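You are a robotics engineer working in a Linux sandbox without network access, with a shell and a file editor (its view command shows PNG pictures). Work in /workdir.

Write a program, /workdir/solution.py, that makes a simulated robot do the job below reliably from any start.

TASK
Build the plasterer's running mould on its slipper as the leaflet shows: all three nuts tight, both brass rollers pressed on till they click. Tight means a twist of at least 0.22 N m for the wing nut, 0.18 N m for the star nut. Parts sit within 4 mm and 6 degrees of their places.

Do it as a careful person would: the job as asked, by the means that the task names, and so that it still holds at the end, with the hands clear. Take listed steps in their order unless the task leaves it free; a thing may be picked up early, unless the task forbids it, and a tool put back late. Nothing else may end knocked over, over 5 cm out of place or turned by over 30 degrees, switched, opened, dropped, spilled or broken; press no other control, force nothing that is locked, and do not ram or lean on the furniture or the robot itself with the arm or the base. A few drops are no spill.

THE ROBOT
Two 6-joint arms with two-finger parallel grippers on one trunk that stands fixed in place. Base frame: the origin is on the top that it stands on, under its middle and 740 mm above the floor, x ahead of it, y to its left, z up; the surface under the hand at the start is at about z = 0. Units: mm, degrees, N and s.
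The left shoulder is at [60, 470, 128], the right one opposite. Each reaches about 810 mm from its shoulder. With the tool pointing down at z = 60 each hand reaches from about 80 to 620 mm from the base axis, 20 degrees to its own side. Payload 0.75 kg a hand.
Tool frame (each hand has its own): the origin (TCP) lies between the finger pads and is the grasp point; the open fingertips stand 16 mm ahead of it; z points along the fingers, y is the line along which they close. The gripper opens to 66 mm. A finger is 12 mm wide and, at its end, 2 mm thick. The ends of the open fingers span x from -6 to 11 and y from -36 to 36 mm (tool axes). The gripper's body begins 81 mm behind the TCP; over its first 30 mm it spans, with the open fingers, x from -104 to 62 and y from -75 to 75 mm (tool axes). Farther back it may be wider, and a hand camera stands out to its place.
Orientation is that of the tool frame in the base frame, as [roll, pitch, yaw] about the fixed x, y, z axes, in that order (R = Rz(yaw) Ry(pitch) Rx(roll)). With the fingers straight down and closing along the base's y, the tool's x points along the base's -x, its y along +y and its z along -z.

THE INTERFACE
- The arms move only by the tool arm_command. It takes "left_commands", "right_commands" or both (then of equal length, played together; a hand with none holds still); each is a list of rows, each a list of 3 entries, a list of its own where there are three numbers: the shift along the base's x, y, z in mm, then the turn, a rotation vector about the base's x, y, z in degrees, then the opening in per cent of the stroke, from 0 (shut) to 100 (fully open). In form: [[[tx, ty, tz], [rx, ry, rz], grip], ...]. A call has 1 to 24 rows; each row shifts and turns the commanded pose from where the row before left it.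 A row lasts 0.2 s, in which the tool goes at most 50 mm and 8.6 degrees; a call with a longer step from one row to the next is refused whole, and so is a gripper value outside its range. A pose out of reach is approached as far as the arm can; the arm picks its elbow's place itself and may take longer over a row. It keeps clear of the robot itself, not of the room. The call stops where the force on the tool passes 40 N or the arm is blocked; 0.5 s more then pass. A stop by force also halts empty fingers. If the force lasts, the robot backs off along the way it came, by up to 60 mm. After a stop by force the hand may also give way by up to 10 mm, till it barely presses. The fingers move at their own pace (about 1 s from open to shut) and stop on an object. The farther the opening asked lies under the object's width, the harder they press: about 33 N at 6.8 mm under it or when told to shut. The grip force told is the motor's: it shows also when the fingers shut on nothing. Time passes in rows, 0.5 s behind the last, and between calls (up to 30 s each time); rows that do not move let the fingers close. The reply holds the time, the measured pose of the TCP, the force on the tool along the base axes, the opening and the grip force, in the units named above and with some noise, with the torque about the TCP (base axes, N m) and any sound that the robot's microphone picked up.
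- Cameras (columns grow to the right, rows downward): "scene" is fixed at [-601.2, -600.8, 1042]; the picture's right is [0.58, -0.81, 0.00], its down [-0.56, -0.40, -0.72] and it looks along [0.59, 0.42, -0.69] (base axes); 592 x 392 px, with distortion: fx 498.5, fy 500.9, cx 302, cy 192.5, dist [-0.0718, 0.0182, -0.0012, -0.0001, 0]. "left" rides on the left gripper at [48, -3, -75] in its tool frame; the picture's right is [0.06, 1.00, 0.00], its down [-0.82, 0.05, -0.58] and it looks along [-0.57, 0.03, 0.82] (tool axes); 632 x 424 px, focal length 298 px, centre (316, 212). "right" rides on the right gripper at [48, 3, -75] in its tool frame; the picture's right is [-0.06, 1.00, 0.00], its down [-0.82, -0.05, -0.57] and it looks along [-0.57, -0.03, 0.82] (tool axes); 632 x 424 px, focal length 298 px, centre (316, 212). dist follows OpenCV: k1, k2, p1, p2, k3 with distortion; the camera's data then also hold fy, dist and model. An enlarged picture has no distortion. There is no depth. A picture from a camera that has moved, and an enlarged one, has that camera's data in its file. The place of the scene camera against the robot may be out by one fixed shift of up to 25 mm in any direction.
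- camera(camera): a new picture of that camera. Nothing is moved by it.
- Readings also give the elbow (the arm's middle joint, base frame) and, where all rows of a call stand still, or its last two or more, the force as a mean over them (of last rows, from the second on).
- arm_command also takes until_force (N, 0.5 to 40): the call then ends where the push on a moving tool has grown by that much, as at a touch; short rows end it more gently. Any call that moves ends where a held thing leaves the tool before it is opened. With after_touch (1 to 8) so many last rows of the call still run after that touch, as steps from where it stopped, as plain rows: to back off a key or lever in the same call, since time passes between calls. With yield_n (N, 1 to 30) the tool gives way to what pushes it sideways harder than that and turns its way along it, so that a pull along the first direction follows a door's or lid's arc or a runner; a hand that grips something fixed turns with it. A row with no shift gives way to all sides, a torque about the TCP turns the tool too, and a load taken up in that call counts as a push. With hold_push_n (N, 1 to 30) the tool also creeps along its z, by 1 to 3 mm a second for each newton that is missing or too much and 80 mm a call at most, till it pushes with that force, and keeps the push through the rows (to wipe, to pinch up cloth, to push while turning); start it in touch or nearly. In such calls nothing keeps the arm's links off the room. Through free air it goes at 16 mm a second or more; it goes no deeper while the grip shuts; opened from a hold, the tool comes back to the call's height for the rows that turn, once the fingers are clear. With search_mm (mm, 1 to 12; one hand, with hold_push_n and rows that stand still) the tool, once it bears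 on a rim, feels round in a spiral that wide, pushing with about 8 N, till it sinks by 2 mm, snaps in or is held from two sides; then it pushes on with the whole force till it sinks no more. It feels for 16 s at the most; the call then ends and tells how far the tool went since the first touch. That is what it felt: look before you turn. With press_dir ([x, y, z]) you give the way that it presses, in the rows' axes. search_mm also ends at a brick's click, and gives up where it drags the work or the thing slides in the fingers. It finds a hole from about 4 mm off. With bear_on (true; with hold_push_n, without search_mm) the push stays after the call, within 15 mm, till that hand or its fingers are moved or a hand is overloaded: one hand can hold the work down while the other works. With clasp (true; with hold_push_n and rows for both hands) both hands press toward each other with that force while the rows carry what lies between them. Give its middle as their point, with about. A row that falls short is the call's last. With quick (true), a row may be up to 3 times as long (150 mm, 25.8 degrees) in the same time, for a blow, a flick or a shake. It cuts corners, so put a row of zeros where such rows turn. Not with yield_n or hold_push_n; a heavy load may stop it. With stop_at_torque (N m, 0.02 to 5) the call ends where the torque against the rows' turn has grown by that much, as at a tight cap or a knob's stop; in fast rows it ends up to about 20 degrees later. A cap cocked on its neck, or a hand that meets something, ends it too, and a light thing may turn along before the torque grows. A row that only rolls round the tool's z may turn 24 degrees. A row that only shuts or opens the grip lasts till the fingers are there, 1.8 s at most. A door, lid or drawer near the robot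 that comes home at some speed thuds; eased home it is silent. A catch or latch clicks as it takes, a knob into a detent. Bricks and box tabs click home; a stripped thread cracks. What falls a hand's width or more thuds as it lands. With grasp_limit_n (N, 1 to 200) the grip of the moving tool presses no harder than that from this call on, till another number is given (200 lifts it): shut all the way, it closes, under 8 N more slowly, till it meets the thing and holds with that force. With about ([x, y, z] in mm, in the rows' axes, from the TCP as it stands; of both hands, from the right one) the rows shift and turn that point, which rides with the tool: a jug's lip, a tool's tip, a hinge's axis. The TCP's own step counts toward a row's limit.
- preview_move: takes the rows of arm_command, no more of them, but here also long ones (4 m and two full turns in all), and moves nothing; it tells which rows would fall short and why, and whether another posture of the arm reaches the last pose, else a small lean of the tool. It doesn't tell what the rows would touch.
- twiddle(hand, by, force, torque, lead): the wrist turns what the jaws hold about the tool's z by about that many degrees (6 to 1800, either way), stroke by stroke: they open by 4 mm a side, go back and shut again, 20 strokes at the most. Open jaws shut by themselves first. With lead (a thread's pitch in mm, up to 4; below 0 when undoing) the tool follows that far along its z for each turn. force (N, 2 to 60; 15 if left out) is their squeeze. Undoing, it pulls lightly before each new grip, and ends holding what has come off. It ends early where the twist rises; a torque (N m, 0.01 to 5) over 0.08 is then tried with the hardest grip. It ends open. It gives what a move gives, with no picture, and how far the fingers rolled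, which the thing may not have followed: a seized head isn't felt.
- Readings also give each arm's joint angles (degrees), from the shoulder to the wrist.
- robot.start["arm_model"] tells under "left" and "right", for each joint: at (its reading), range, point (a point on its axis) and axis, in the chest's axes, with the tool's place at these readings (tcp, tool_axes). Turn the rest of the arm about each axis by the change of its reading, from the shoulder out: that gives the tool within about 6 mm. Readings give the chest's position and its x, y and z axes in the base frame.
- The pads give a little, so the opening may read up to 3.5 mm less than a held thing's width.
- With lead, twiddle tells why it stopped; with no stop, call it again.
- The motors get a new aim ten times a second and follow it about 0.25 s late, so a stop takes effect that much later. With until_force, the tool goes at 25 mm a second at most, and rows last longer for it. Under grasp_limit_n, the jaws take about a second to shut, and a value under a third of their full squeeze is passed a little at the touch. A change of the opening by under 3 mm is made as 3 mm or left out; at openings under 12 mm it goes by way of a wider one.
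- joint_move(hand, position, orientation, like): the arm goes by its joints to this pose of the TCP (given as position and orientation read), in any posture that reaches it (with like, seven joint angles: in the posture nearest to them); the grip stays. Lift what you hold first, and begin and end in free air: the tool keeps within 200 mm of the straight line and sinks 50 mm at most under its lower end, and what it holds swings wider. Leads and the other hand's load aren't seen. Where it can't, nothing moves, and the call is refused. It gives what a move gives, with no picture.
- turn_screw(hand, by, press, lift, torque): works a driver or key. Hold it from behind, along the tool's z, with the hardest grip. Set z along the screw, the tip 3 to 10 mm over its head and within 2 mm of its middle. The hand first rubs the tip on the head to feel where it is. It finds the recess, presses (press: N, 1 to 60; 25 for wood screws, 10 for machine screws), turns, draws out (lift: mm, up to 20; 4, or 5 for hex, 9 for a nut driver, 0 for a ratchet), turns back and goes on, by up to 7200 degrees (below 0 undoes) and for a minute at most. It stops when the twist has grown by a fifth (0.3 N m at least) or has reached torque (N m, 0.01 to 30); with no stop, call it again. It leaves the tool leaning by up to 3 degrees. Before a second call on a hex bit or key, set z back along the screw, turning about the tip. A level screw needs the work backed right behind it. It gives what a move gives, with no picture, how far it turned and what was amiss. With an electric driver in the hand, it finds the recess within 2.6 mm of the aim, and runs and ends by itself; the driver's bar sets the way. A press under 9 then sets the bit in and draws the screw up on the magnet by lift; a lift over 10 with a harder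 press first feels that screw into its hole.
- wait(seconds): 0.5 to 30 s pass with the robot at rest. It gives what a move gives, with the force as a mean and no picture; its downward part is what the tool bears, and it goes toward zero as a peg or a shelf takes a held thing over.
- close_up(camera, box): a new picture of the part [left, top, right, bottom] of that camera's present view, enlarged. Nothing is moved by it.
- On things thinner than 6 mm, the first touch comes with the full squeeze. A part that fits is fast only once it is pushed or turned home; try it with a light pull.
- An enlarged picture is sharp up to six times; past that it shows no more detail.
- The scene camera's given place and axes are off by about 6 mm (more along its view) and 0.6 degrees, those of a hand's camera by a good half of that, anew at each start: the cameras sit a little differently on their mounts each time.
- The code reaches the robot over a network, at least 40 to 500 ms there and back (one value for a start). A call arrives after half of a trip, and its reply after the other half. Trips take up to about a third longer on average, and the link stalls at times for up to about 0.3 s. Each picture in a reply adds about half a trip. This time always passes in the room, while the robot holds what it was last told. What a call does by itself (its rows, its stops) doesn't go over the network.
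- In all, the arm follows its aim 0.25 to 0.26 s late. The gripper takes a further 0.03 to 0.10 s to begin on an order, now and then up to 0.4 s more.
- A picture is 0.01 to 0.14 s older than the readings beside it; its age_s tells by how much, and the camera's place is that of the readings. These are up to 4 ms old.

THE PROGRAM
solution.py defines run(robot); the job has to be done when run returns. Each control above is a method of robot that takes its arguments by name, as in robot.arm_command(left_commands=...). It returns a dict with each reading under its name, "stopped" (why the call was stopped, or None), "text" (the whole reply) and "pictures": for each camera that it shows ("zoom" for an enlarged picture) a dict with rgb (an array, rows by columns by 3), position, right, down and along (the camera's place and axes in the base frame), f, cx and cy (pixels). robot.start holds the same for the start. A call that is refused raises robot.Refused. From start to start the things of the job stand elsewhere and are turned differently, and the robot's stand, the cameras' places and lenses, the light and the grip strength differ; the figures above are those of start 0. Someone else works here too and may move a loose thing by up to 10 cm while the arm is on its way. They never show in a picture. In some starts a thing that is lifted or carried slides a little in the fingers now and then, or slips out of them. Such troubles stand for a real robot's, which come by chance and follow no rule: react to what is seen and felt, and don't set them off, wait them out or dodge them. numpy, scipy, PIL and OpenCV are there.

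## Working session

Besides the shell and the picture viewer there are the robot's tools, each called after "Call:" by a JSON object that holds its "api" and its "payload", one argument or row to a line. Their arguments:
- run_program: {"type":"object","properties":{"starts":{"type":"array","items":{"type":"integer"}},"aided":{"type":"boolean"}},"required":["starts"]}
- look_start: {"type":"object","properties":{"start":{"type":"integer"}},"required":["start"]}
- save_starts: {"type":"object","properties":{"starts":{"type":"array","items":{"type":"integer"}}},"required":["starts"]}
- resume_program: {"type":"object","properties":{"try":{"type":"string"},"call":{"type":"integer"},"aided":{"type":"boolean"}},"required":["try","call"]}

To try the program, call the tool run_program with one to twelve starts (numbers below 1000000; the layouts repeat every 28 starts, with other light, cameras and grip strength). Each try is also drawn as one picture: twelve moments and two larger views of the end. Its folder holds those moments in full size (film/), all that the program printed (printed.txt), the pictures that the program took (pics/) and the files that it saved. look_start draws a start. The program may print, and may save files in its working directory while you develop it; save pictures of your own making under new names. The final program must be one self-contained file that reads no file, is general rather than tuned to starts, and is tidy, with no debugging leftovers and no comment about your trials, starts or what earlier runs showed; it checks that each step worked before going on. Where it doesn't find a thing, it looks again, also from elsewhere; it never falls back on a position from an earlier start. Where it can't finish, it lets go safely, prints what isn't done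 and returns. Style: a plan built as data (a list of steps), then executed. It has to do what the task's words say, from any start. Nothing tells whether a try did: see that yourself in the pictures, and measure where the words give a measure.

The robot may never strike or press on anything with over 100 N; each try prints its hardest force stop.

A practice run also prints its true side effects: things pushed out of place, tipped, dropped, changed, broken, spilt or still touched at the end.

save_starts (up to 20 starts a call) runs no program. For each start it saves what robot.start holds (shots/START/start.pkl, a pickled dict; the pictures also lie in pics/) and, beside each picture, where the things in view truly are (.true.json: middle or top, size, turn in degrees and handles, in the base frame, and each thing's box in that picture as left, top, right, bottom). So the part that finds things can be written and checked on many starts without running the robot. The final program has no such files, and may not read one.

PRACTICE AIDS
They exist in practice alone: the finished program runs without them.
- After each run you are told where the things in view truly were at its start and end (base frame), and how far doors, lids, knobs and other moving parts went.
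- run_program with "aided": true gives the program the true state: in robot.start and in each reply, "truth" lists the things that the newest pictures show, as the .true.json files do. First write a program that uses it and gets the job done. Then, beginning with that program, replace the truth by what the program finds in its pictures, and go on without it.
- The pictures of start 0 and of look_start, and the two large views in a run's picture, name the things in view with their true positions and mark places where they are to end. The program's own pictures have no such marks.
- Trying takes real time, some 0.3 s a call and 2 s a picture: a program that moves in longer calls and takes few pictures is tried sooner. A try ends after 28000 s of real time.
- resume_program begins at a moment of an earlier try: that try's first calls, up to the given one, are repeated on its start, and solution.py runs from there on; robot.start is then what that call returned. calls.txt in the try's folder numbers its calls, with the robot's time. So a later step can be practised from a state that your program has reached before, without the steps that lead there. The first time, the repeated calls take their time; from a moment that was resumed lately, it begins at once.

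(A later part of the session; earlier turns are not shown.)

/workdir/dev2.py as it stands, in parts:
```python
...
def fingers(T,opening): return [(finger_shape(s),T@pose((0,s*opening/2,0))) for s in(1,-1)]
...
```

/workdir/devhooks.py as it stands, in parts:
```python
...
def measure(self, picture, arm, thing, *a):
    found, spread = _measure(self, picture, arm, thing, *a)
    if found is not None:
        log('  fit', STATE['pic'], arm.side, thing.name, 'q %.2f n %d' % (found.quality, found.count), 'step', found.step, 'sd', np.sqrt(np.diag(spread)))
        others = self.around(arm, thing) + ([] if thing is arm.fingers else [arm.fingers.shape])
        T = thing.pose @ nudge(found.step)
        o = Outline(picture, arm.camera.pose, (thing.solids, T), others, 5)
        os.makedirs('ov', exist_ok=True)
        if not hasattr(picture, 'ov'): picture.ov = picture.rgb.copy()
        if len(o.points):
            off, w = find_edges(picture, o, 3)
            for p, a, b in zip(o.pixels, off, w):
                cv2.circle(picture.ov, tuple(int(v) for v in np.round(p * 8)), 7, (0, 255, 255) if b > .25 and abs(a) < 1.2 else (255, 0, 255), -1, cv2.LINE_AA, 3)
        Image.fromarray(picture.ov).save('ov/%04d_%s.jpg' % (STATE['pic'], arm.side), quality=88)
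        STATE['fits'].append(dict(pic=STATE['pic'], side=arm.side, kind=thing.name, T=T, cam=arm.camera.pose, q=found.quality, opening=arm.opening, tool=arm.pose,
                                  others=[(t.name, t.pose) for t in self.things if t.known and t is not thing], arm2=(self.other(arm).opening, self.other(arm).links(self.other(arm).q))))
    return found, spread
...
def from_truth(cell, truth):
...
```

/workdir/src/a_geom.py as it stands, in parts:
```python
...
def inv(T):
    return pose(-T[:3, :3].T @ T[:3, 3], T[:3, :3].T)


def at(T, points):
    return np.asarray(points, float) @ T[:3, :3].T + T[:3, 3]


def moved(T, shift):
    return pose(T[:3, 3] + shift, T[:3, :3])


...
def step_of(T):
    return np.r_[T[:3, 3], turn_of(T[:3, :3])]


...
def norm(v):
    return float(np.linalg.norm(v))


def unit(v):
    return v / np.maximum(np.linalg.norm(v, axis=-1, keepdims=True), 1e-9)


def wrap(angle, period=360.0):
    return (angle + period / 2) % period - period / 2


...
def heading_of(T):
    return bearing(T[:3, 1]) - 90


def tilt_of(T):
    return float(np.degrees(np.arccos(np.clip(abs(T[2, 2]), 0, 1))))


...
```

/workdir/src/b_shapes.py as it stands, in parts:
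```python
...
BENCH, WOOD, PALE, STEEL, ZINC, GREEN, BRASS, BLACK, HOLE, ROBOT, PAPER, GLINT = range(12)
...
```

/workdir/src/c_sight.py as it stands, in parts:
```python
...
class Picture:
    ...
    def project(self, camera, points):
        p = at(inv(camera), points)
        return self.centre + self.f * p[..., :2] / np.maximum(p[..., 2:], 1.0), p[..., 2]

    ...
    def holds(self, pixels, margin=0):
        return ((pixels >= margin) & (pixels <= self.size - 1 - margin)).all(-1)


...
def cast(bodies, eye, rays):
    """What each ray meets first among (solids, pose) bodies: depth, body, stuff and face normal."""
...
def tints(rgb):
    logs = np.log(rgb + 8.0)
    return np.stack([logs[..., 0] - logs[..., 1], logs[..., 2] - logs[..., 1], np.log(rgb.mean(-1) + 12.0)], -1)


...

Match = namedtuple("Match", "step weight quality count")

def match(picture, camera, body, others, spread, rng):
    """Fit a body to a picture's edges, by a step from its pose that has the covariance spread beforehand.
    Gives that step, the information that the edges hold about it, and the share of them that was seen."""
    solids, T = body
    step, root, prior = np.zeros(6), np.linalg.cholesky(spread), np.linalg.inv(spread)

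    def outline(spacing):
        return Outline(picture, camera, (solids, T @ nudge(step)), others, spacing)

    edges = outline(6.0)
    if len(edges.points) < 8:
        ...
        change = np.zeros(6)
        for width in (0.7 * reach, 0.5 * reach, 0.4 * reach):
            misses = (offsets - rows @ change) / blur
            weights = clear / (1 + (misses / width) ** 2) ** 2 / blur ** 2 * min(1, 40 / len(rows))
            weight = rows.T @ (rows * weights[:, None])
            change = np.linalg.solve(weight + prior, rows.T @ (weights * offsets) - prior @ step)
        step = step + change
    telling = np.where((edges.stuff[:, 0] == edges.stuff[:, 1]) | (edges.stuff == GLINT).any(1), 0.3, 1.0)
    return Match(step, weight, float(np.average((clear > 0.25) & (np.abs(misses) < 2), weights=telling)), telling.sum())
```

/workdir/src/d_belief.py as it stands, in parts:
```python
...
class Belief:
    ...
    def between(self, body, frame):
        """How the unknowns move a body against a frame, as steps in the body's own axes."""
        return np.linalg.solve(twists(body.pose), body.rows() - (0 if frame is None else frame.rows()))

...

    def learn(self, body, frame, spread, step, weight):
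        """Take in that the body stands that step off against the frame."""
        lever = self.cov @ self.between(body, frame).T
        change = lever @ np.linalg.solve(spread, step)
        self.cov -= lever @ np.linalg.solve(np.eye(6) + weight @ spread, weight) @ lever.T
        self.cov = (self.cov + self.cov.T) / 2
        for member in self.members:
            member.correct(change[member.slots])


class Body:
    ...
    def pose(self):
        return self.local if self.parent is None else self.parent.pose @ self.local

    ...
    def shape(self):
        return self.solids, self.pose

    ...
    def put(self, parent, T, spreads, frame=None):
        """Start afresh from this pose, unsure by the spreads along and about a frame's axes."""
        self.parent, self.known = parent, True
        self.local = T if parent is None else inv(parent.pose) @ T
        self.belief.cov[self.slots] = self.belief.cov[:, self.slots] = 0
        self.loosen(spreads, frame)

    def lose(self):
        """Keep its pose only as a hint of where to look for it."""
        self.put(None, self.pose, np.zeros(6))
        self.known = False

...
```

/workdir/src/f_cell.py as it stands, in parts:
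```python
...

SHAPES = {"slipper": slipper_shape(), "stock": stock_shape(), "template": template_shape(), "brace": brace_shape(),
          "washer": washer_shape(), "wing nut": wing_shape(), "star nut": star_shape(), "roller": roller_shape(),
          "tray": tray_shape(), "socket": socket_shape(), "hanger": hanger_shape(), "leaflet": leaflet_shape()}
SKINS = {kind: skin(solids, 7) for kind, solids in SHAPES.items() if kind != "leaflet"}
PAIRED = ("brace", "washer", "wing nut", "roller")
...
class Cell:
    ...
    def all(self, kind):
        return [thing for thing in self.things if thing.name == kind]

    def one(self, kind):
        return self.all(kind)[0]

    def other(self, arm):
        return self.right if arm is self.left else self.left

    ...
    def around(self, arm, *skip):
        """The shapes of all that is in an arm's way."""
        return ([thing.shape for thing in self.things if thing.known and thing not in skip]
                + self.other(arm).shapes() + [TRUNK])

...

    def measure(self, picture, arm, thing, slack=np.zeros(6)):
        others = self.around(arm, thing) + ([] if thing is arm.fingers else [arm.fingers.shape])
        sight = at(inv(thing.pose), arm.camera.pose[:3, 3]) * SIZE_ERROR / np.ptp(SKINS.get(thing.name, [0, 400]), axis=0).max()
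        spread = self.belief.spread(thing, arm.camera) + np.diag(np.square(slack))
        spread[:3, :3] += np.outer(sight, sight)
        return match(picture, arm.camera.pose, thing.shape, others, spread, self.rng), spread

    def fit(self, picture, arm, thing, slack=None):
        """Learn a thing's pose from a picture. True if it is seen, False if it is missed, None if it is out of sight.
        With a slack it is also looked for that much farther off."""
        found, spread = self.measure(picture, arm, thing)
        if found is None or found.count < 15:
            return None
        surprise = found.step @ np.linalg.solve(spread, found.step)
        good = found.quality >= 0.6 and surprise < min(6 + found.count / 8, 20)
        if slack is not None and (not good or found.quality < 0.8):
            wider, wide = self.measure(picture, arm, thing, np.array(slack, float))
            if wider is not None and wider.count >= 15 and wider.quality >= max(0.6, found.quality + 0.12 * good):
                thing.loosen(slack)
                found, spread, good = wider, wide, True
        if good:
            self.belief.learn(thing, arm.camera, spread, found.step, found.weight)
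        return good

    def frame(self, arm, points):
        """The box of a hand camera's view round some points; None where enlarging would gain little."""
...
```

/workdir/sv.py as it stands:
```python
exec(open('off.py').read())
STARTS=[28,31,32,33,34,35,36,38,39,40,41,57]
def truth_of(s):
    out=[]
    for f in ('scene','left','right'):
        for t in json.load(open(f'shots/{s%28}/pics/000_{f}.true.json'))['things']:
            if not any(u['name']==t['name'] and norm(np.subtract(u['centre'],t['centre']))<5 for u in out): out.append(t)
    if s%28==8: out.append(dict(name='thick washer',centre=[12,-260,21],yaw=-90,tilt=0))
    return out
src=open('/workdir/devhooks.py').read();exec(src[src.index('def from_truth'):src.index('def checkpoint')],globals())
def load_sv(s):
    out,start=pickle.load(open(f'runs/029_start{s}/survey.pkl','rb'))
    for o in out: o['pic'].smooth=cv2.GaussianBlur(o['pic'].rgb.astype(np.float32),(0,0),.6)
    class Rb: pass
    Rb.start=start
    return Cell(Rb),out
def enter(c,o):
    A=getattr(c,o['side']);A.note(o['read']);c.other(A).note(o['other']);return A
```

View /workdir/v/sv31.jpg

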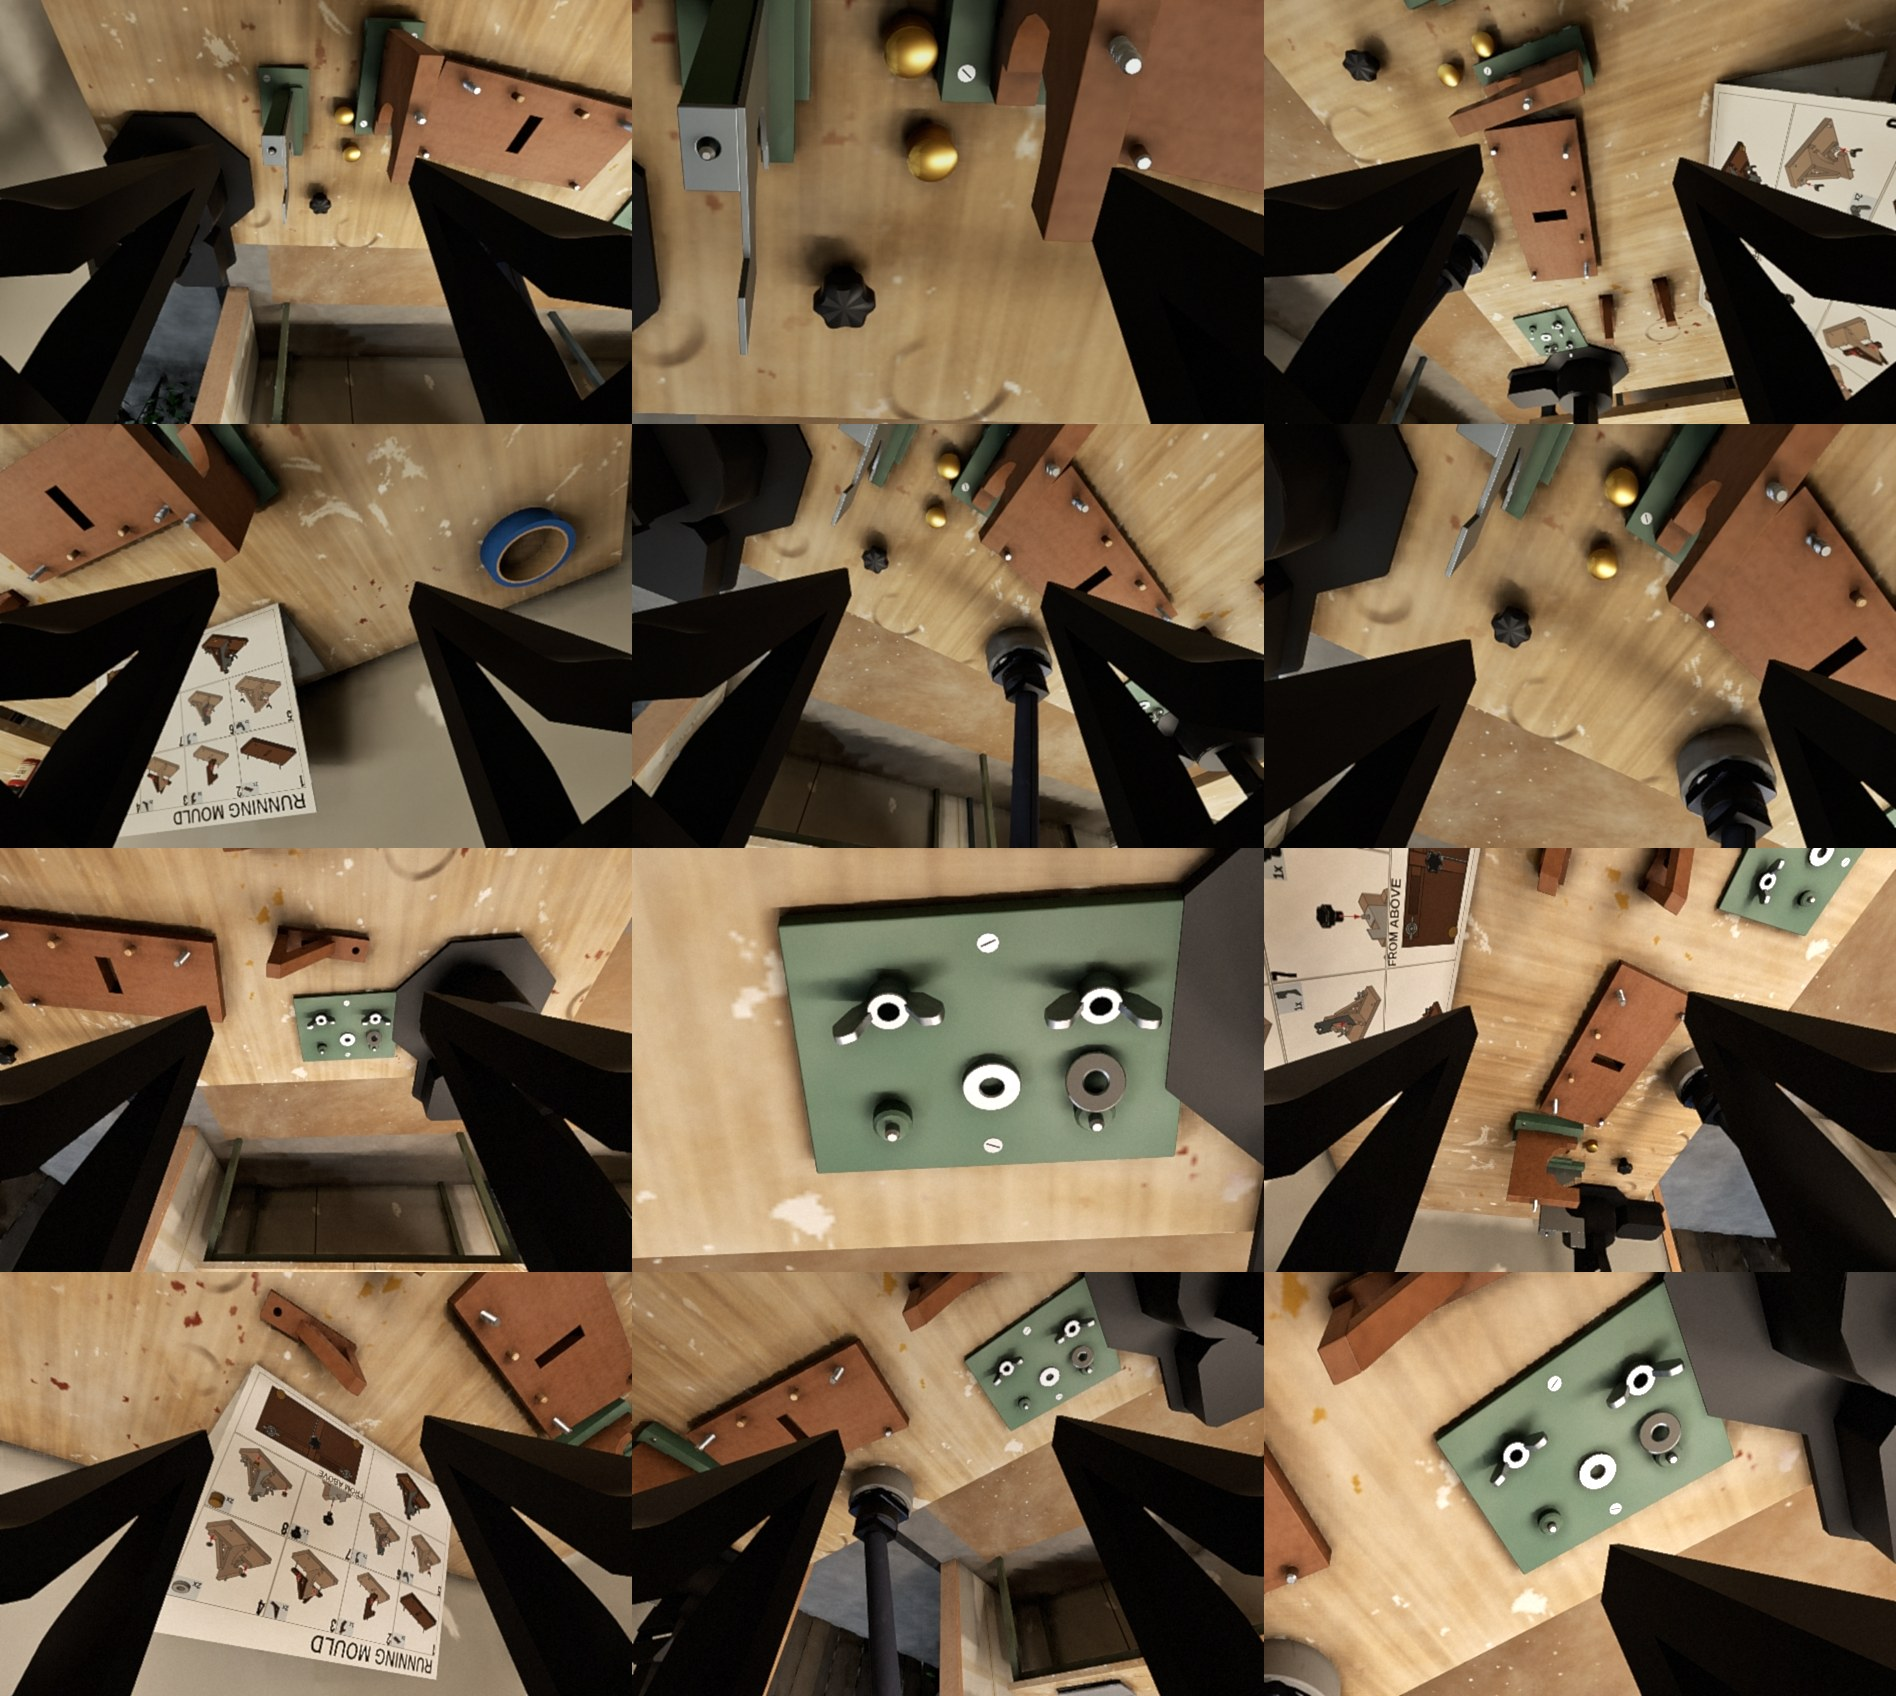

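```bash
cd /workdir && python3 - <<'E'
import re
p='src/c_sight.py';s=open(p).read()
s=s.replace('''Match = namedtuple("Match", "step weight quality count")''','''Match = namedtuple("Match", "step weight pull quality count")''')
s=s.replace('''    Gives that step, the information that the edges hold about it, and the share of them that was seen."""''','''    Gives that step, the information (weight and pull) that the edges hold about it, and the share of them that was seen."""''')
s=s.replace('''    return Match(step, weight, float(np.average((clear > 0.25) & (np.abs(misses) < 2), weights=telling)), telling.sum())''','''    quality = float(np.average((clear > 0.25) & (np.abs(misses) < 2), weights=telling))
    return Match(step, weight, (weight + prior) @ step, quality, telling.sum())''')
open(p,'w').write(s)
p='src/d_belief.py';s=open(p).read()
s=s.replace('''    def learn(self, body, frame, spread, step, weight):
        """Take in that the body stands that step off against the frame."""
        lever = self.cov @ self.between(body, frame).T
        change = lever @ np.linalg.solve(spread, step)
        self.cov -= lever @ np.linalg.solve(np.eye(6) + weight @ spread, weight) @ lever.T
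''','''    def learn(self, body, frame, spread, found):
        """Take in a match of the body against the frame."""
        lever = self.cov @ self.between(body, frame).T
        gain = lever @ np.linalg.inv(np.eye(6) + found.weight @ spread)
        change = gain @ found.pull
        self.cov -= gain @ found.weight @ lever.T
''')
open(p,'w').write(s)
p='src/f_cell.py';s=open(p).read()
s=s.replace("self.belief.learn(thing, arm.camera, spread, found.step, found.weight)","self.belief.learn(thing, arm.camera, spread, found)")
s=s.replace('''    def measure(self, picture, arm, thing, slack=np.zeros(6)):
''','''    def measure(self, picture, arm, thing, slack=np.zeros(6), hint=np.zeros((6, 6))):
        """Match a thing in a picture; a hint is further information that narrows the search."""
''')
s=s.replace('''        return match(picture, arm.camera.pose, thing.shape, others, spread, self.rng), spread''','''        narrowed = np.linalg.inv(np.linalg.inv(spread) + hint)
        return match(picture, arm.camera.pose, thing.shape, others, narrowed, self.rng), spread''')
open(p,'w').write(s)
E
cat > src/f_scout.py <<'E'


# ---------------------------------------------------------------- finding things

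# Mean and scatter of the tints by which stuffs are told apart at first sight, and the stuffs that look alike.
HUES = {BENCH: ((0.16, -0.29, 5.0), (0.06, 0.09, 0.4)), WOOD: ((0.43, -0.37, 4.6), (0.1, 0.1, 0.5)),
        STEEL: ((0.03, -0.06, 4.9), (0.06, 0.08, 0.55)), GREEN: ((-0.15, -0.19, 4.4), (0.07, 0.08, 0.6)),
        BRASS: ((0.3, -0.95, 4.7), (0.17, 0.28, 0.5)), BLACK: ((0.07, -0.06, 3.5), (0.08, 0.1, 0.55))}
ALIKE = np.array([BENCH, WOOD, WOOD, STEEL, STEEL, GREEN, BRASS, BLACK, BLACK, BLACK, STEEL, STEEL])
LOOKS = {"slipper": (WOOD,), "tray": (GREEN,), "leaflet": (STEEL,), "stock": (WOOD, GREEN), "template": (STEEL, GREEN),
         "brace": (WOOD,), "star nut": (BLACK,), "roller": (BRASS,), "wing nut": (STEEL, BLACK), "washer": (STEEL, BLACK)}
HOLDERS = {"stock": ("socket", 22.0), "template": ("hanger", 14.0)}
SYMMETRY = {"washer": 10, "roller": 10, "wing nut": 180, "star nut": 60}
PEGS = np.array([(-28.0, 40.0, 18.0), (-28.0, -40.0, 18.0)])
WORKSPACE = np.array([(-70.0, -520.0), (560.0, 520.0)])
ANYWHERE = (150, 150, 0.1, 0.05, 0.05, 40)


def likeness(rgb, stuffs):
    """For each pixel, the chance that it shows one of these stuffs."""
    tint = tints(rgb)
    odds = {stuff: (1 + (((tint - mean) / scatter) ** 2).sum(-1) / 8) ** -5.5 / np.prod(scatter)
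            for stuff, (mean, scatter) in HUES.items()}
    return sum(odds[stuff] for stuff in stuffs) / sum(odds.values())


class Scout:
    """Finding the things whose places aren't known."""

    def __init__(self, cell):
        self.cell = cell

    def missing(self, kinds=LOOKS):
        return [thing for kind in kinds for thing in self.cell.all(kind) if not thing.known]

    def supports(self, kind):
        return [body for body in map(self.cell.one, ("tray", "slipper")) if body.known and kind in SYMMETRY]

    def stances(self, kind, places):
        """The poses in which a thing rests at some (x, y, heading). A washer may sit on a peg or lean against it."""
        T = np.tile(np.eye(4), (len(places), 1, 1))
        T[:, :3, :3] = Rotation.from_rotvec(places[:, 2:] * Z, degrees=True).as_matrix()
        T[:, :2, 3], T[:, 2, 3] = places[:, :2], HOLDERS.get(kind, (None, 0.0))[1]
        for body in self.supports(kind):
            top = body.solids[0].high
            T[(np.abs(at(inv(body.pose), T[:, :3, 3]))[:, :2] < top[:2]).all(1), 2, 3] = top[2]
            for peg in at(body.pose, PEGS) if (kind, body.name) == ("washer", "tray") else ():
                away = (T[:, :3, 3] - peg) * (1, 1, 0)
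                far = np.linalg.norm(away, axis=1)
                leans = far < 17.6
                tilt = np.interp(far[leans], (11.5, 13.5, 15.1, 17.6), (38, 33, 30, 26.4))
                T[leans, :3, :3] = Rotation.from_rotvec(np.cross(Z, unit(away[leans])) * tilt[:, None], degrees=True).as_matrix()
                T[leans, :3, 3] += unit(away[leans]) * (11.5 - far[leans, None]).clip(0) + np.outer(11.25 * np.sin(np.radians(tilt)), Z)
                T[far < 6] = pose(peg)
        return T

    def propose(self, picture, arm, kind, stride=3):
        """Poses in which a thing would best account for colours that nothing known accounts for: (score, pose)."""
        cell, camera, rng = self.cell, arm.camera.pose, self.cell.rng
        grid = np.stack(np.meshgrid(*(np.arange(1, n, stride) for n in picture.size)), -1)
        rays = picture.rays(camera, grid.reshape(-1, 2))
        depth, _, stuff, _ = cast(cell.around(arm) + [arm.fingers.shape], camera[:3, 3], rays)
        value = (2 * likeness(picture.smooth[1::stride, 1::stride], LOOKS[kind]).ravel() - 1) * ~np.isin(ALIKE[stuff], LOOKS[kind])
        points = SKINS[kind]
        if kind in HOLDERS:
            points = np.vstack([points, SKINS[HOLDERS[kind][0]] - Z * HOLDERS[kind][1]])
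        points = points[rng.permutation(len(points))[:70]]
        halo, size = points.mean(0) + 1.6 * (points - points.mean(0)), np.ptp(points, axis=0).max()

        def rate(places):
            T = self.stances(kind, places)
            pixels, far = picture.project(camera, np.vstack([points, halo]) @ T[:, :3, :3].transpose(0, 2, 1) + T[:, None, :3, 3])
            cells = (pixels.clip(0, picture.size - 3) / stride).astype(int) @ (1, grid.shape[1])
            seen = value[cells] * picture.holds(pixels) * (far < depth[cells] + 8) * (far > 20)
            inside = ((places[:, :2] > WORKSPACE[0]) & (places[:, :2] < WORKSPACE[1])).all(1)
            return (seen[:, :len(points)].mean(1) - 0.7 * seen[:, len(points):].clip(0).mean(1)) * inside

        seeds = np.flatnonzero((value > 0.3) & (rays[:, 2] < -0.15) & (stuff != ROBOT))
        if not len(seeds):
            return []
        seeds, headings = rng.choice(seeds, 40000), rng.uniform(-180, 180, 40000)
        offsets = Rotation.from_rotvec(np.outer(headings, Z), degrees=True).apply(rng.choice(points, len(seeds)))
        heights = offsets[:, 2] + HOLDERS.get(kind, (None, 0.0))[1] + 8 * (kind in SYMMETRY) * rng.random(len(seeds))
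        spots = (camera[:3, 3] + rays[seeds] * ((heights - camera[2, 3]) / rays[seeds, 2])[:, None] - offsets)[:, :2]
        places = np.c_[spots, headings][((spots > WORKSPACE[0]) & (spots < WORKSPACE[1])).all(1)][:6000]
        if not len(places):
            return []
        places = places[np.argsort(-rate(places))]
        bins = np.floor(places / (size / 3, size / 3, 360 if kind in SYMMETRY else 45))
        places = places[np.sort(np.unique(bins, axis=0, return_index=True)[1])[:60]]
        for reach in (1.0, 0.7, 0.5, 0.3, 0.2, 0.1):
            trials = places[:, None] + rng.normal(size=(len(places), 16, 3)) * (size / 8, size / 8, 20) * reach
            trials[:, 0] = places
            scores = rate(trials.reshape(-1, 3)).reshape(-1, 16)
            places = trials[np.arange(len(places)), scores.argmax(1)]
        best = []
        for score, place in sorted(zip(scores.max(1), places), key=lambda pair: -pair[0]):
            turned = [abs(wrap(place[2] - other[2], SYMMETRY.get(kind, 360))) > 35 for _, other in best]
            if score > 0.12 and all(far or norm((place - other)[:2]) > size / 4 for far, (_, other) in zip(turned, best)):
                best.append((score, place))
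        return [(score, self.stances(kind, place[None])[0]) for score, place in best]

    def suppose(self, thing, T):
        """Note a thing as standing in about this pose, on what is under it."""
        if thing.name in HOLDERS:
            name, height = HOLDERS[thing.name]
            self.cell.one(name).put(None, moved(T, -Z * height), ANYWHERE)
            thing.put(self.cell.one(name), T, (0.7, 0.7, 0.5, 0.5, 0.5, 0.7))
        elif tilt_of(T) > 5:
            thing.put(None, T, (150, 150, 1, 3, 3, 1), pose(T[:3, 3]))
        else:
            thing.put(None, T, ANYWHERE)

    def forget(self, thing):
        for body in (thing, thing.parent):
            if body is not None:
                body.lose()

    def try_at(self, picture, arm, thing, T):
        self.suppose(thing, T)
        size = np.ptp(SKINS[thing.name], axis=0).max()
        ray = unit(at(inv(T), arm.camera.pose[:3, 3]))
        hint = block_diag((np.eye(3) - np.outer(ray, ray)) / (2 + size / 25) ** 2, np.diag((0, 0, 1 / (15 if size < 60 else 7) ** 2)))
        return self.cell.measure(picture, arm, thing, hint=hint)

    def spot(self, picture, arm, thing):
        """Look for a thing in a picture and note it if it is clearly there. Gives the poses that looked likely."""
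        likely = self.propose(picture, arm, thing.name)[:6]
        tried = []
        for score, T in likely:
            found, spread = self.try_at(picture, arm, thing, T)
            self.forget(thing)
            log('   spot', thing.name, 'score %.2f' % score, step_of(T), found and 'q %.2f n %d' % (found.quality, found.count), found and found.step)
            if found is not None and found.count >= 35:
                tried.append((found.quality - 2 / found.count, len(tried), T, found, spread))
        if tried and max(tried)[0] > 0.7:
            _, _, T, found, spread = max(tried)
            self.suppose(thing, T)
            self.cell.belief.learn(thing, arm.camera, spread, found)
        return likely
E
sed -i 's/SKINS = {kind: skin(solids, 7) for kind, solids in SHAPES.items() if kind != "leaflet"}/SKINS = {kind: skin(solids, 30 if kind == "leaflet" else 7) for kind, solids in SHAPES.items()}/' src/f_cell.py
sed -i '/^SYMMETRY = /d' src/j_job.py
cat > t12.py <<'E'
exec(open('sv.py').read())
import time
V=os.environ.get('V')
def log(*a):
    if V and V in str(a): print(*a)
ORDER=[('right',0),('right',10),('right',1),('right',2),('left',0),('left',10),('left',1),('left',2),('left',3),('left',13),('right',3),('right',13)]
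for s in map(int,sys.argv[1:]):
    c,out=load_sv(s);tc,_=load_sv(s);from_truth(tc,truth_of(s));sc=Scout(c);t0=time.time();when={}
    for key in ORDER:
        o=[o for o in out if (o['side'],o['k'])==key][0];A=enter(c,o);p=o['pic']
        if V: print(key)
        for t in c.things:
            if t.known and t.name in LOOKS: c.fit(p,A,t)
        failed=set()
        for t in sc.missing():
            if t.name in failed: continue
            sc.spot(p,A,t)
            if t.known: when[t]=key
            else: failed.add(t.name)
    print('START',s,'%.0fs'%(time.time()-t0))
    res=[]
    for t in c.things:
        if t.name not in LOOKS: continue
        if not t.known: res.append('MISSING '+t.name);continue
        u=[u for u in tc.all(t.name) if u.known]
        if not u: res.append('%s notruth %s'%(t.name,step_of(t.pose)));continue
        u=min(u,key=lambda u:norm(u.pose[:3,3]-t.pose[:3,3]))
        d=norm(u.pose[:3,3]-t.pose[:3,3]);h=wrap(heading_of(t.pose)-heading_of(u.pose),SYMMETRY.get(t.name,360));dt=tilt_of(t.pose)-tilt_of(u.pose)
        res.append('%s%s %s%d %.0f/%.0f'%('BAD ' if d>8 or abs(h)>8 or abs(dt)>6 else '',t.name[:4],when[t][0][0],when[t][1],d,h))
    print('  ',' | '.join(res),flush=True)
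E
V=spot python3 t12.py 31 2>&1 | cut -c1-170 | head -120
```

```text
('right', 0)
   spot slipper score 0.62 [176.61   8.21   0.     0.     0.    -9.93] q 0.73 n 190 [ -9.45 -15.37 -14.39  -1.42  -2.12   0.47]
   spot slipper score 0.58 [166.23 -36.96   0.     0.     0.   164.02] q 0.70 n 166 [ 10.3  -30.03 -14.49   1.26   2.15   6.5 ]
   spot slipper score 0.49 [182.39  31.89   0.     0.     0.   165.83] q 0.71 n 202 [  8.28  40.24 -14.67   1.27   2.08   4.67]
   spot slipper score 0.37 [213.61  57.17   0.     0.     0.    92.47] q 0.21 n 192 [-19.94 -33.83  11.21   0.43  -1.62  -6.41]
   spot slipper score 0.36 [ 146.    -14.33    0.     -0.     -0.   -155.38] q 0.37 n 239 [-22.24   1.55 -12.99   1.09  -3.82 -29.65]
   spot slipper score 0.35 [135.43  20.2    0.     0.     0.   -55.99] q 0.13 n 178 [-33.33  11.72 -15.5   -1.38  -1.94  -3.42]
   spot tray score 0.36 [  33.25 -304.95    0.     -0.     -0.    -90.56] q 0.37 n 137 [-16.19 -13.49   0.18   0.05  -0.03   2.73]
   spot tray score 0.36 [  47.05 -291.63    0.      0.      0.     87.8 ] q 0.37 n 136 [ 2.03 27.39 -0.13 -0.08 -0.    4.34]
   spot tray score 0.35 [  34.9  -297.44    0.      0.      0.      3.74] q 0.78 n 122 [ 0.13 -5.59 -0.09 -0.03 -0.16 -1.57]
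   spot tray score 0.31 [  42.37 -291.06    0.      0.      0.    175.75] q 0.78 n 122 [ 6.1  12.4  -0.12  0.01  0.15  6.41]
   spot tray score 0.25 [  20.54 -306.81    0.     -0.     -0.   -130.47] q 0.17 n 101 [13.4   1.69 -0.83  0.    0.1  -4.42]
   spot tray score 0.22 [  37.85 -307.19    0.      0.      0.     39.79] q 0.17 n 112 [-23.28  12.3   -0.1   -0.01  -0.02  -4.83]
   spot stock score 0.13 [ 196.88  -50.27   22.     -0.     -0.   -113.09] q 0.08 n 117 [-20.94   7.02   0.18   0.01  -0.22  12.5 ]
   spot brace score 0.43 [ 169.48 -272.94    0.      0.      0.    -15.62] q 0.88 n 154 [-4.8   1.19 -0.12  0.   -0.01  5.48]
   spot brace score 0.36 [ 178.6  -268.58    0.      0.      0.    166.44] q 0.33 n 151 [12.52  4.45  0.03  0.    0.02  3.44]
   spot brace score 0.19 [ 187.89 -236.42    0.      0.      0.    158.35] q 0.13 n 156 [2.93 4.09 0.1  0.   0.02 3.44]
   spot brace score 0.19 [ 156.92 -254.89    0.     -0.     -0.   -154.13] q 0.35 n 158 [-12.17  13.45   0.29   0.     0.03  -9.13]
   spot brace score 0.16 [197.87 -68.1    0.     0.     0.   -19.34] q 0.15 n 102 [-11.65   5.8    0.13  -0.01  -0.01  -2.33]
   spot brace score 0.15 [ 195.52  -36.06    0.     -0.     -0.   -178.8 ] q 0.16 n 65 [ 4.91 -6.78 -0.11 -0.   -0.01  1.86]
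   spot brace score 0.18 [ 207.97  -13.36    0.     -0.     -0.   -166.42] q 0.51 n 88 [ 10.05 -15.    -0.2   -0.    -0.04 -21.65]
   spot brace score 0.17 [195.22 -46.71   0.     0.     0.    -6.09] q 0.44 n 100 [-7.42 -0.1   0.15  0.   -0.01 -3.04]
   spot brace score 0.14 [183.34 -91.27   0.     0.     0.   -31.48] q 0.13 n 99 [-6.49  2.25  0.08 -0.   -0.   -2.73]
   spot brace score 0.14 [222.48  80.07   0.     0.     0.   171.54] q 0.22 n 59 [16.5  -4.1  -0.15  0.01 -0.01 14.43]
   spot brace score 0.13 [219.95  80.99   0.     0.     0.   -22.75] q 0.56 n 46 [-14.15   4.42  -0.15   0.     0.01  13.36]
   spot brace score 0.13 [200.27  -8.79   0.     0.     0.    10.48] q 0.12 n 132 [  6.68   5.59  -0.04  -0.     0.02 -18.51]
   spot star nut score 0.24 [ 12.6  270.74   0.     0.     0.   129.45] None None
   spot star nut score 0.17 [   5.41  278.54    0.     -0.     -0.   -160.13] None None
   spot star nut score 0.13 [ 152.37 -430.09    0.      0.      0.    100.85] None None
   spot wing nut score 0.45 [ -8.35 287.39   0.     0.     0.    21.74] None None
   spot wing nut score 0.44 [  12.85 -301.82    8.      0.      0.     91.16] None None
   spot wing nut score 0.42 [  17.57 -345.06    8.      0.      0.     88.44] q 0.61 n 14 [ 0.75 -6.32 -0.34 -0.    0.   -2.41]
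   spot wing nut score 0.41 [   6.53  267.16    0.     -0.     -0.   -134.17] None None
   spot wing nut score 0.32 [  53.69 -342.17    8.      0.      0.    175.17] q 0.57 n 22 [-5.36 -0.92 -1.01 -0.01 -0.01  2.87]
   spot wing nut score 0.32 [  56.2  -263.51    8.     -0.     -0.   -166.07] q 0.76 n 24 [-3.8   1.2   0.95  0.   -0.01 -0.02]
   spot washer score 0.56 [  18.53 -306.72    8.      0.      0.    132.62] None None
   spot washer score 0.44 [ -5.8  292.96   0.     0.     0.   116.86] None None
   spot washer score 0.43 [  18.03 -344.06    8.      0.      0.     92.78] None None
   spot washer score 0.43 [-10.65 296.51   0.     0.     0.   -74.3 ] None None
   spot washer score 0.32 [ -59.75 -221.63    0.      0.      0.    -58.28] None None
   spot washer score 0.24 [  52.77 -337.8    14.93  -10.85  -36.42    0.  ] None None
('right', 10)
   spot template score 0.14 [  92.57 -364.76   14.     -0.     -0.   -160.4 ] q 0.09 n 279 [ 7.19  6.87 -0.13  0.01 -0.13 14.6 ]
   spot star nut score 0.14 [  97.08 -379.34    0.      0.      0.    -40.95] q 0.48 n 44 [ -3.65  -0.12  -0.45  -0.03  -0.01 -13.37]
   spot star nut score 0.12 [ 104.75 -383.87    0.      0.      0.    -35.76] None None
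   spot wing nut score 0.48 [  25.54 -371.65    8.      0.      0.    106.78] q 0.15 n 90 [ 3.08  6.    0.61 -0.    0.   12.04]
   spot wing nut score 0.45 [  10.37 -376.67    0.      0.      0.    -61.54] q 0.22 n 64 [-2.21 -8.78 -0.51  0.01  0.01 23.74]
   spot wing nut score 0.27 [  37.94 -372.16    8.      0.      0.     69.5 ] q 0.11 n 74 [13.22 -3.81  3.83 -0.01  0.02 30.67]
   spot wing nut score 0.26 [  12.04 -299.09    8.      0.      0.     87.41] q 0.20 n 99 [ 1.32 -0.28  0.1  -0.   -0.    4.72]
   spot wing nut score 0.25 [  84.63 -371.25    8.      0.      0.    -61.95] q 0.11 n 68 [ -0.79  16.     0.58  -0.01  -0.01 -33.44]
   spot wing nut score 0.24 [   1.38 -385.26    0.      0.      0.    139.67] q 0.25 n 59 [ 4.97  7.82 -0.66 -0.01 -0.01  2.58]
   spot washer score 0.39 [  15.11 -297.38    8.     -0.     -0.   -160.64] q 1.00 n 53 [ 0.73 -0.35 -0.31 -0.01 -0.02  3.66]
   spot washer score 0.32 [   6.04 -381.02    0.      0.      0.    -44.77] q 0.14 n 20 [-0.73  0.28 -0.16 -0.   -0.   -9.48]
   spot washer score 0.31 [ -61.8  -214.61    0.      0.      0.    106.96] q 0.40 n 44 [-3.99 -3.99  1.18  0.   -0.    2.29]
   spot washer score 0.31 [  18.   -372.51    8.      0.      0.     29.61] q 0.28 n 33 [-4.1  -1.01 -0.67  0.   -0.    3.58]
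   spot washer score 0.30 [  11.81 -338.56    8.     -0.     -0.   -122.88] q 0.35 n 53 [-4.86  5.24  1.67 -0.   -0.01  5.51]
   spot washer score 0.28 [  12.67 -303.16    8.      0.      0.    -81.49] q 1.00 n 53 [-5.58  2.47 -0.34 -0.02  0.    0.65]
   spot washer score 0.34 [ -63.93 -214.88    0.     -0.     -0.   -151.08] q 0.34 n 44 [-5.09  5.6   1.18 -0.   -0.    2.44]
   spot washer score 0.32 [   8.47 -380.19    0.      0.      0.     19.17] q 0.00 n 19 [ 0.92 -0.08 -0.04  0.    0.    0.  ]
   spot washer score 0.31 [  11.66 -338.72    8.      0.      0.    143.53] q 0.41 n 54 [-4.87 -6.8   2.75  0.01 -0.01  7.03]
   spot washer score 0.30 [  17.98 -372.37    8.      0.      0.    -43.62] q 0.31 n 34 [ 0.52 -3.75  0.58  0.    0.    2.94]
   spot washer score 0.27 [   1.57 -378.65    0.      0.      0.    -72.47] q 0.06 n 16 [-0.65  5.76 -0.49  0.    0.   -1.66]
   spot washer score 0.24 [  12.12 -374.61    0.     -0.     -0.   -167.31] q 0.11 n 17 [ 3.38 -0.86  1.15  0.   -0.   -2.75]
('right', 1)
   spot leaflet score 0.17 [ 546.92 -222.79    0.     -0.     -0.   -127.31] q 0.13 n 105 [ 1.43 -1.07  0.01  0.    0.    1.91]
   spot leaflet score 0.12 [ 521.71 -217.61    0.      0.      0.     37.97] q 0.10 n 165 [-25.28   5.85  -0.01   0.     0.   -28.98]
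   spot stock score 0.37 [182.65 189.62  22.     0.     0.   -19.18] q 0.97 n 201 [15.75 15.25  0.66 -0.12  0.05 19.84]
   spot stock score 0.30 [217.34 193.51  22.     0.     0.   175.22] q 0.54 n 157 [15.2  -4.17  0.39  0.22 -0.03  5.61]
   spot stock score 0.29 [ 217.85  136.89   22.     -0.     -0.   -146.27] q 0.23 n 129 [-16.81 -44.7   -0.18   0.1   -0.08   0.56]
   spot stock score 0.29 [ 387.74 -158.83   22.     -0.     -0.   -139.79] q 0.10 n 142 [-17.29 -15.95   0.01   0.01  -0.15  -2.68]
   spot stock score 0.28 [212.57 183.54  22.     0.     0.   -80.  ] q 0.17 n 114 [51.75  0.45  0.19 -0.1   0.08 -7.99]
   spot stock score 0.26 [206.89 202.67  22.     0.     0.    54.82] q 0.37 n 134 [-15.1  -10.87   0.12   0.05   0.   -19.67]
   spot template score 0.39 [393.92 -64.48  14.     0.     0.    52.07] None None
   spot template score 0.31 [ 420.3   -46.06   14.     -0.     -0.   -164.16] q 0.17 n 101 [-18.46   2.64   0.15   0.01  -0.19   3.59]
   spot template score 0.30 [-65.59 118.81  14.     0.     0.   -46.46] None None
   spot template score 0.29 [ 414.52  -43.38   14.     -0.     -0.   -100.78] q 0.53 n 32 [  3.03 -24.86   0.01  -0.08   0.03   3.01]
   spot template score 0.28 [504.76 -44.63  14.     0.     0.    28.94] q 0.17 n 76 [33.13  4.88  0.08  0.04  0.23  1.69]
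   spot template score 0.26 [474.82 -40.88  14.     0.     0.    93.27] q 0.11 n 125 [  7.43 -18.17   0.05   0.02   0.01  -0.19]
   spot brace score 0.51 [ 387.24 -168.81    0.      0.      0.    -11.71] q 0.35 n 149 [-0.48 -0.23 -0.22  0.   -0.01  4.25]
   spot brace score 0.48 [ 406.4  -134.26    0.      0.      0.    148.49] q 0.21 n 154 [-3.75 -0.87 -0.09  0.   -0.01 -0.52]
   spot brace score 0.41 [ 409.88 -179.89    0.      0.      0.     26.67] q 0.29 n 147 [ 1.11  1.77  0.04 -0.01  0.   -0.84]
   spot brace score 0.32 [ 388.7  -162.21    0.      0.      0.    171.29] q 0.31 n 137 [ 1.   -0.01  0.01 -0.   -0.    0.99]
   spot brace score 0.28 [ 277.55 -252.17    0.      0.      0.     -5.42] q 0.81 n 58 [ 2.65 -2.67  0.55 -0.02 -0.05  3.55]
   spot brace score 0.23 [ 387.82 -217.28    0.      0.      0.      0.07] q 0.28 n 77 [ 4.69 -9.65  0.13 -0.02 -0.    9.58]
   spot star nut score 0.14 [ 559.79 -155.67    0.     -0.     -0.   -139.45] None None
   spot star nut score 0.14 [ 554.19 -164.45    0.      0.      0.      8.71] None None
   spot roller score 0.45 [109.01 225.68   0.     0.     0.   -26.6 ] q 0.96 n 25 [-8.48  7.   -5.18 -0.01 -0.   -0.19]
   spot roller score 0.31 [111.34 218.39   0.     0.     0.    52.04] q 0.92 n 26 [ 9.16 15.37 -4.62 -0.01  0.01  0.34]
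   spot roller score 0.21 [ 286.89 -214.6     0.      0.      0.    -48.03] None None
   spot roller score 0.15 [ 293.37 -223.57    0.      0.      0.     49.43] None None
   spot wing nut score 0.40 [ 556.6  -144.47    0.      0.      0.    129.58] None None
   spot wing nut score 0.37 [ 435.18 -171.2     0.      0.      0.    155.64] q 0.35 n 47 [ 7.61 -7.9  -0.84  0.    0.   18.19]
   spot wing nut score 0.37 [536.31  79.71   0.     0.     0.   129.15] None None
   spot wing nut score 0.37 [424.17  -0.47   0.     0.     0.   -26.96] None None
   spot wing nut score 0.37 [553.17  63.08   0.     0.     0.   152.73] q 0.12 n 24 [-1.07 -2.01  0.   -0.    0.    1.18]
   spot wing nut score 0.37 [457.8   23.98   0.     0.     0.    94.71] None None
   spot washer score 0.37 [ 474.88   34.5     0.     -0.     -0.   -128.01] None None
   spot washer score 0.34 [468.82  30.73   0.     0.     0.   -67.82] None None
   spot washer score 0.34 [435.2    7.97   0.     0.     0.    49.89] None None
   spot washer score 0.33 [ 427.65   -3.46    0.     -0.     -0.   -174.37] None None
   spot washer score 0.33 [431.14   2.24   0.     0.     0.   135.54] q 0.08 n 10 [ 3.99 10.76  1.64 -0.    0.    0.  ]
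   spot washer score 0.32 [ 453.32   19.68    0.     -0.     -0.   -154.08] None None
('right', 2)
   spot leaflet score 0.34 [545.82 -73.84   0.     0.     0.     6.19] q 0.89 n 167 [-79.84 -14.6   -1.02   0.16   0.07 -12.92]
   spot leaflet score 0.31 [ 557.3   -75.32    0.     -0.     -0.   -169.88] q 0.60 n 153 [-29.42  -9.67   0.01  -0.02  -0.   -17.32]
   spot leaflet score 0.27 [537.93  68.55   0.     0.     0.   -64.37] q 0.18 n 70 [ 37.   -38.2   -0.14  -0.01   0.01  -5.72]
   spot leaflet score 0.23 [ 543.44 -216.48    0.      0.      0.     17.87] q 0.16 n 212 [-7.4  13.81  0.45 -0.02 -0.04 19.45]
   spot leaflet score 0.20 [548.59 -23.36   0.     0.     0.   127.62] q 0.30 n 206 [23.15 43.1   0.84 -0.09  0.08  7.52]
   spot leaflet score 0.20 [ 554.35 -218.59    0.      0.      0.     62.09] q 0.08 n 213 [57.66 57.51  0.31 -0.03 -0.   -8.09]
('left', 0)
   spot template score 0.40 [190.25 306.18  14.     0.     0.   -13.88] q 0.93 n 142 [-29.06   5.69   0.3    0.09  -0.49  14.13]
   spot template score 0.24 [ 180.06  287.44   14.     -0.     -0.   -179.99] q 0.23 n 414 [ 20.61 -11.33   0.01   0.16   0.12  -9.31]
   spot star nut score 0.16 [ 22.58 267.3    0.     0.     0.   -73.67] q 0.97 n 36 [-0.45 -4.04 -7.42  0.03 -0.06 -8.83]
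   spot star nut score 0.12 [ -8.34 412.1    0.     0.     0.   -40.57] None None
   spot star nut score 0.12 [ -36.19  425.87    0.     -0.     -0.   -114.4 ] None None
   spot roller score 0.37 [157.98 241.26   0.     0.     0.    -3.99] q 0.38 n 39 [-4.39 -0.09 -3.2  -0.    0.01 -2.52]
   spot roller score 0.27 [107.48 228.     0.     0.     0.   173.37] q 0.77 n 39 [ 1.45  0.64 -1.7  -0.01 -0.01 -0.3 ]
   spot roller score 0.42 [159.87 242.1    0.     0.     0.   165.52] q 0.40 n 42 [ 5.59  2.11 -2.72  0.   -0.01 -0.75]
   spot wing nut score 0.29 [  3.51 381.82   0.     0.     0.    67.18] None None
   spot wing nut score 0.28 [-33.14 416.57   0.     0.     0.    41.19] None None
```

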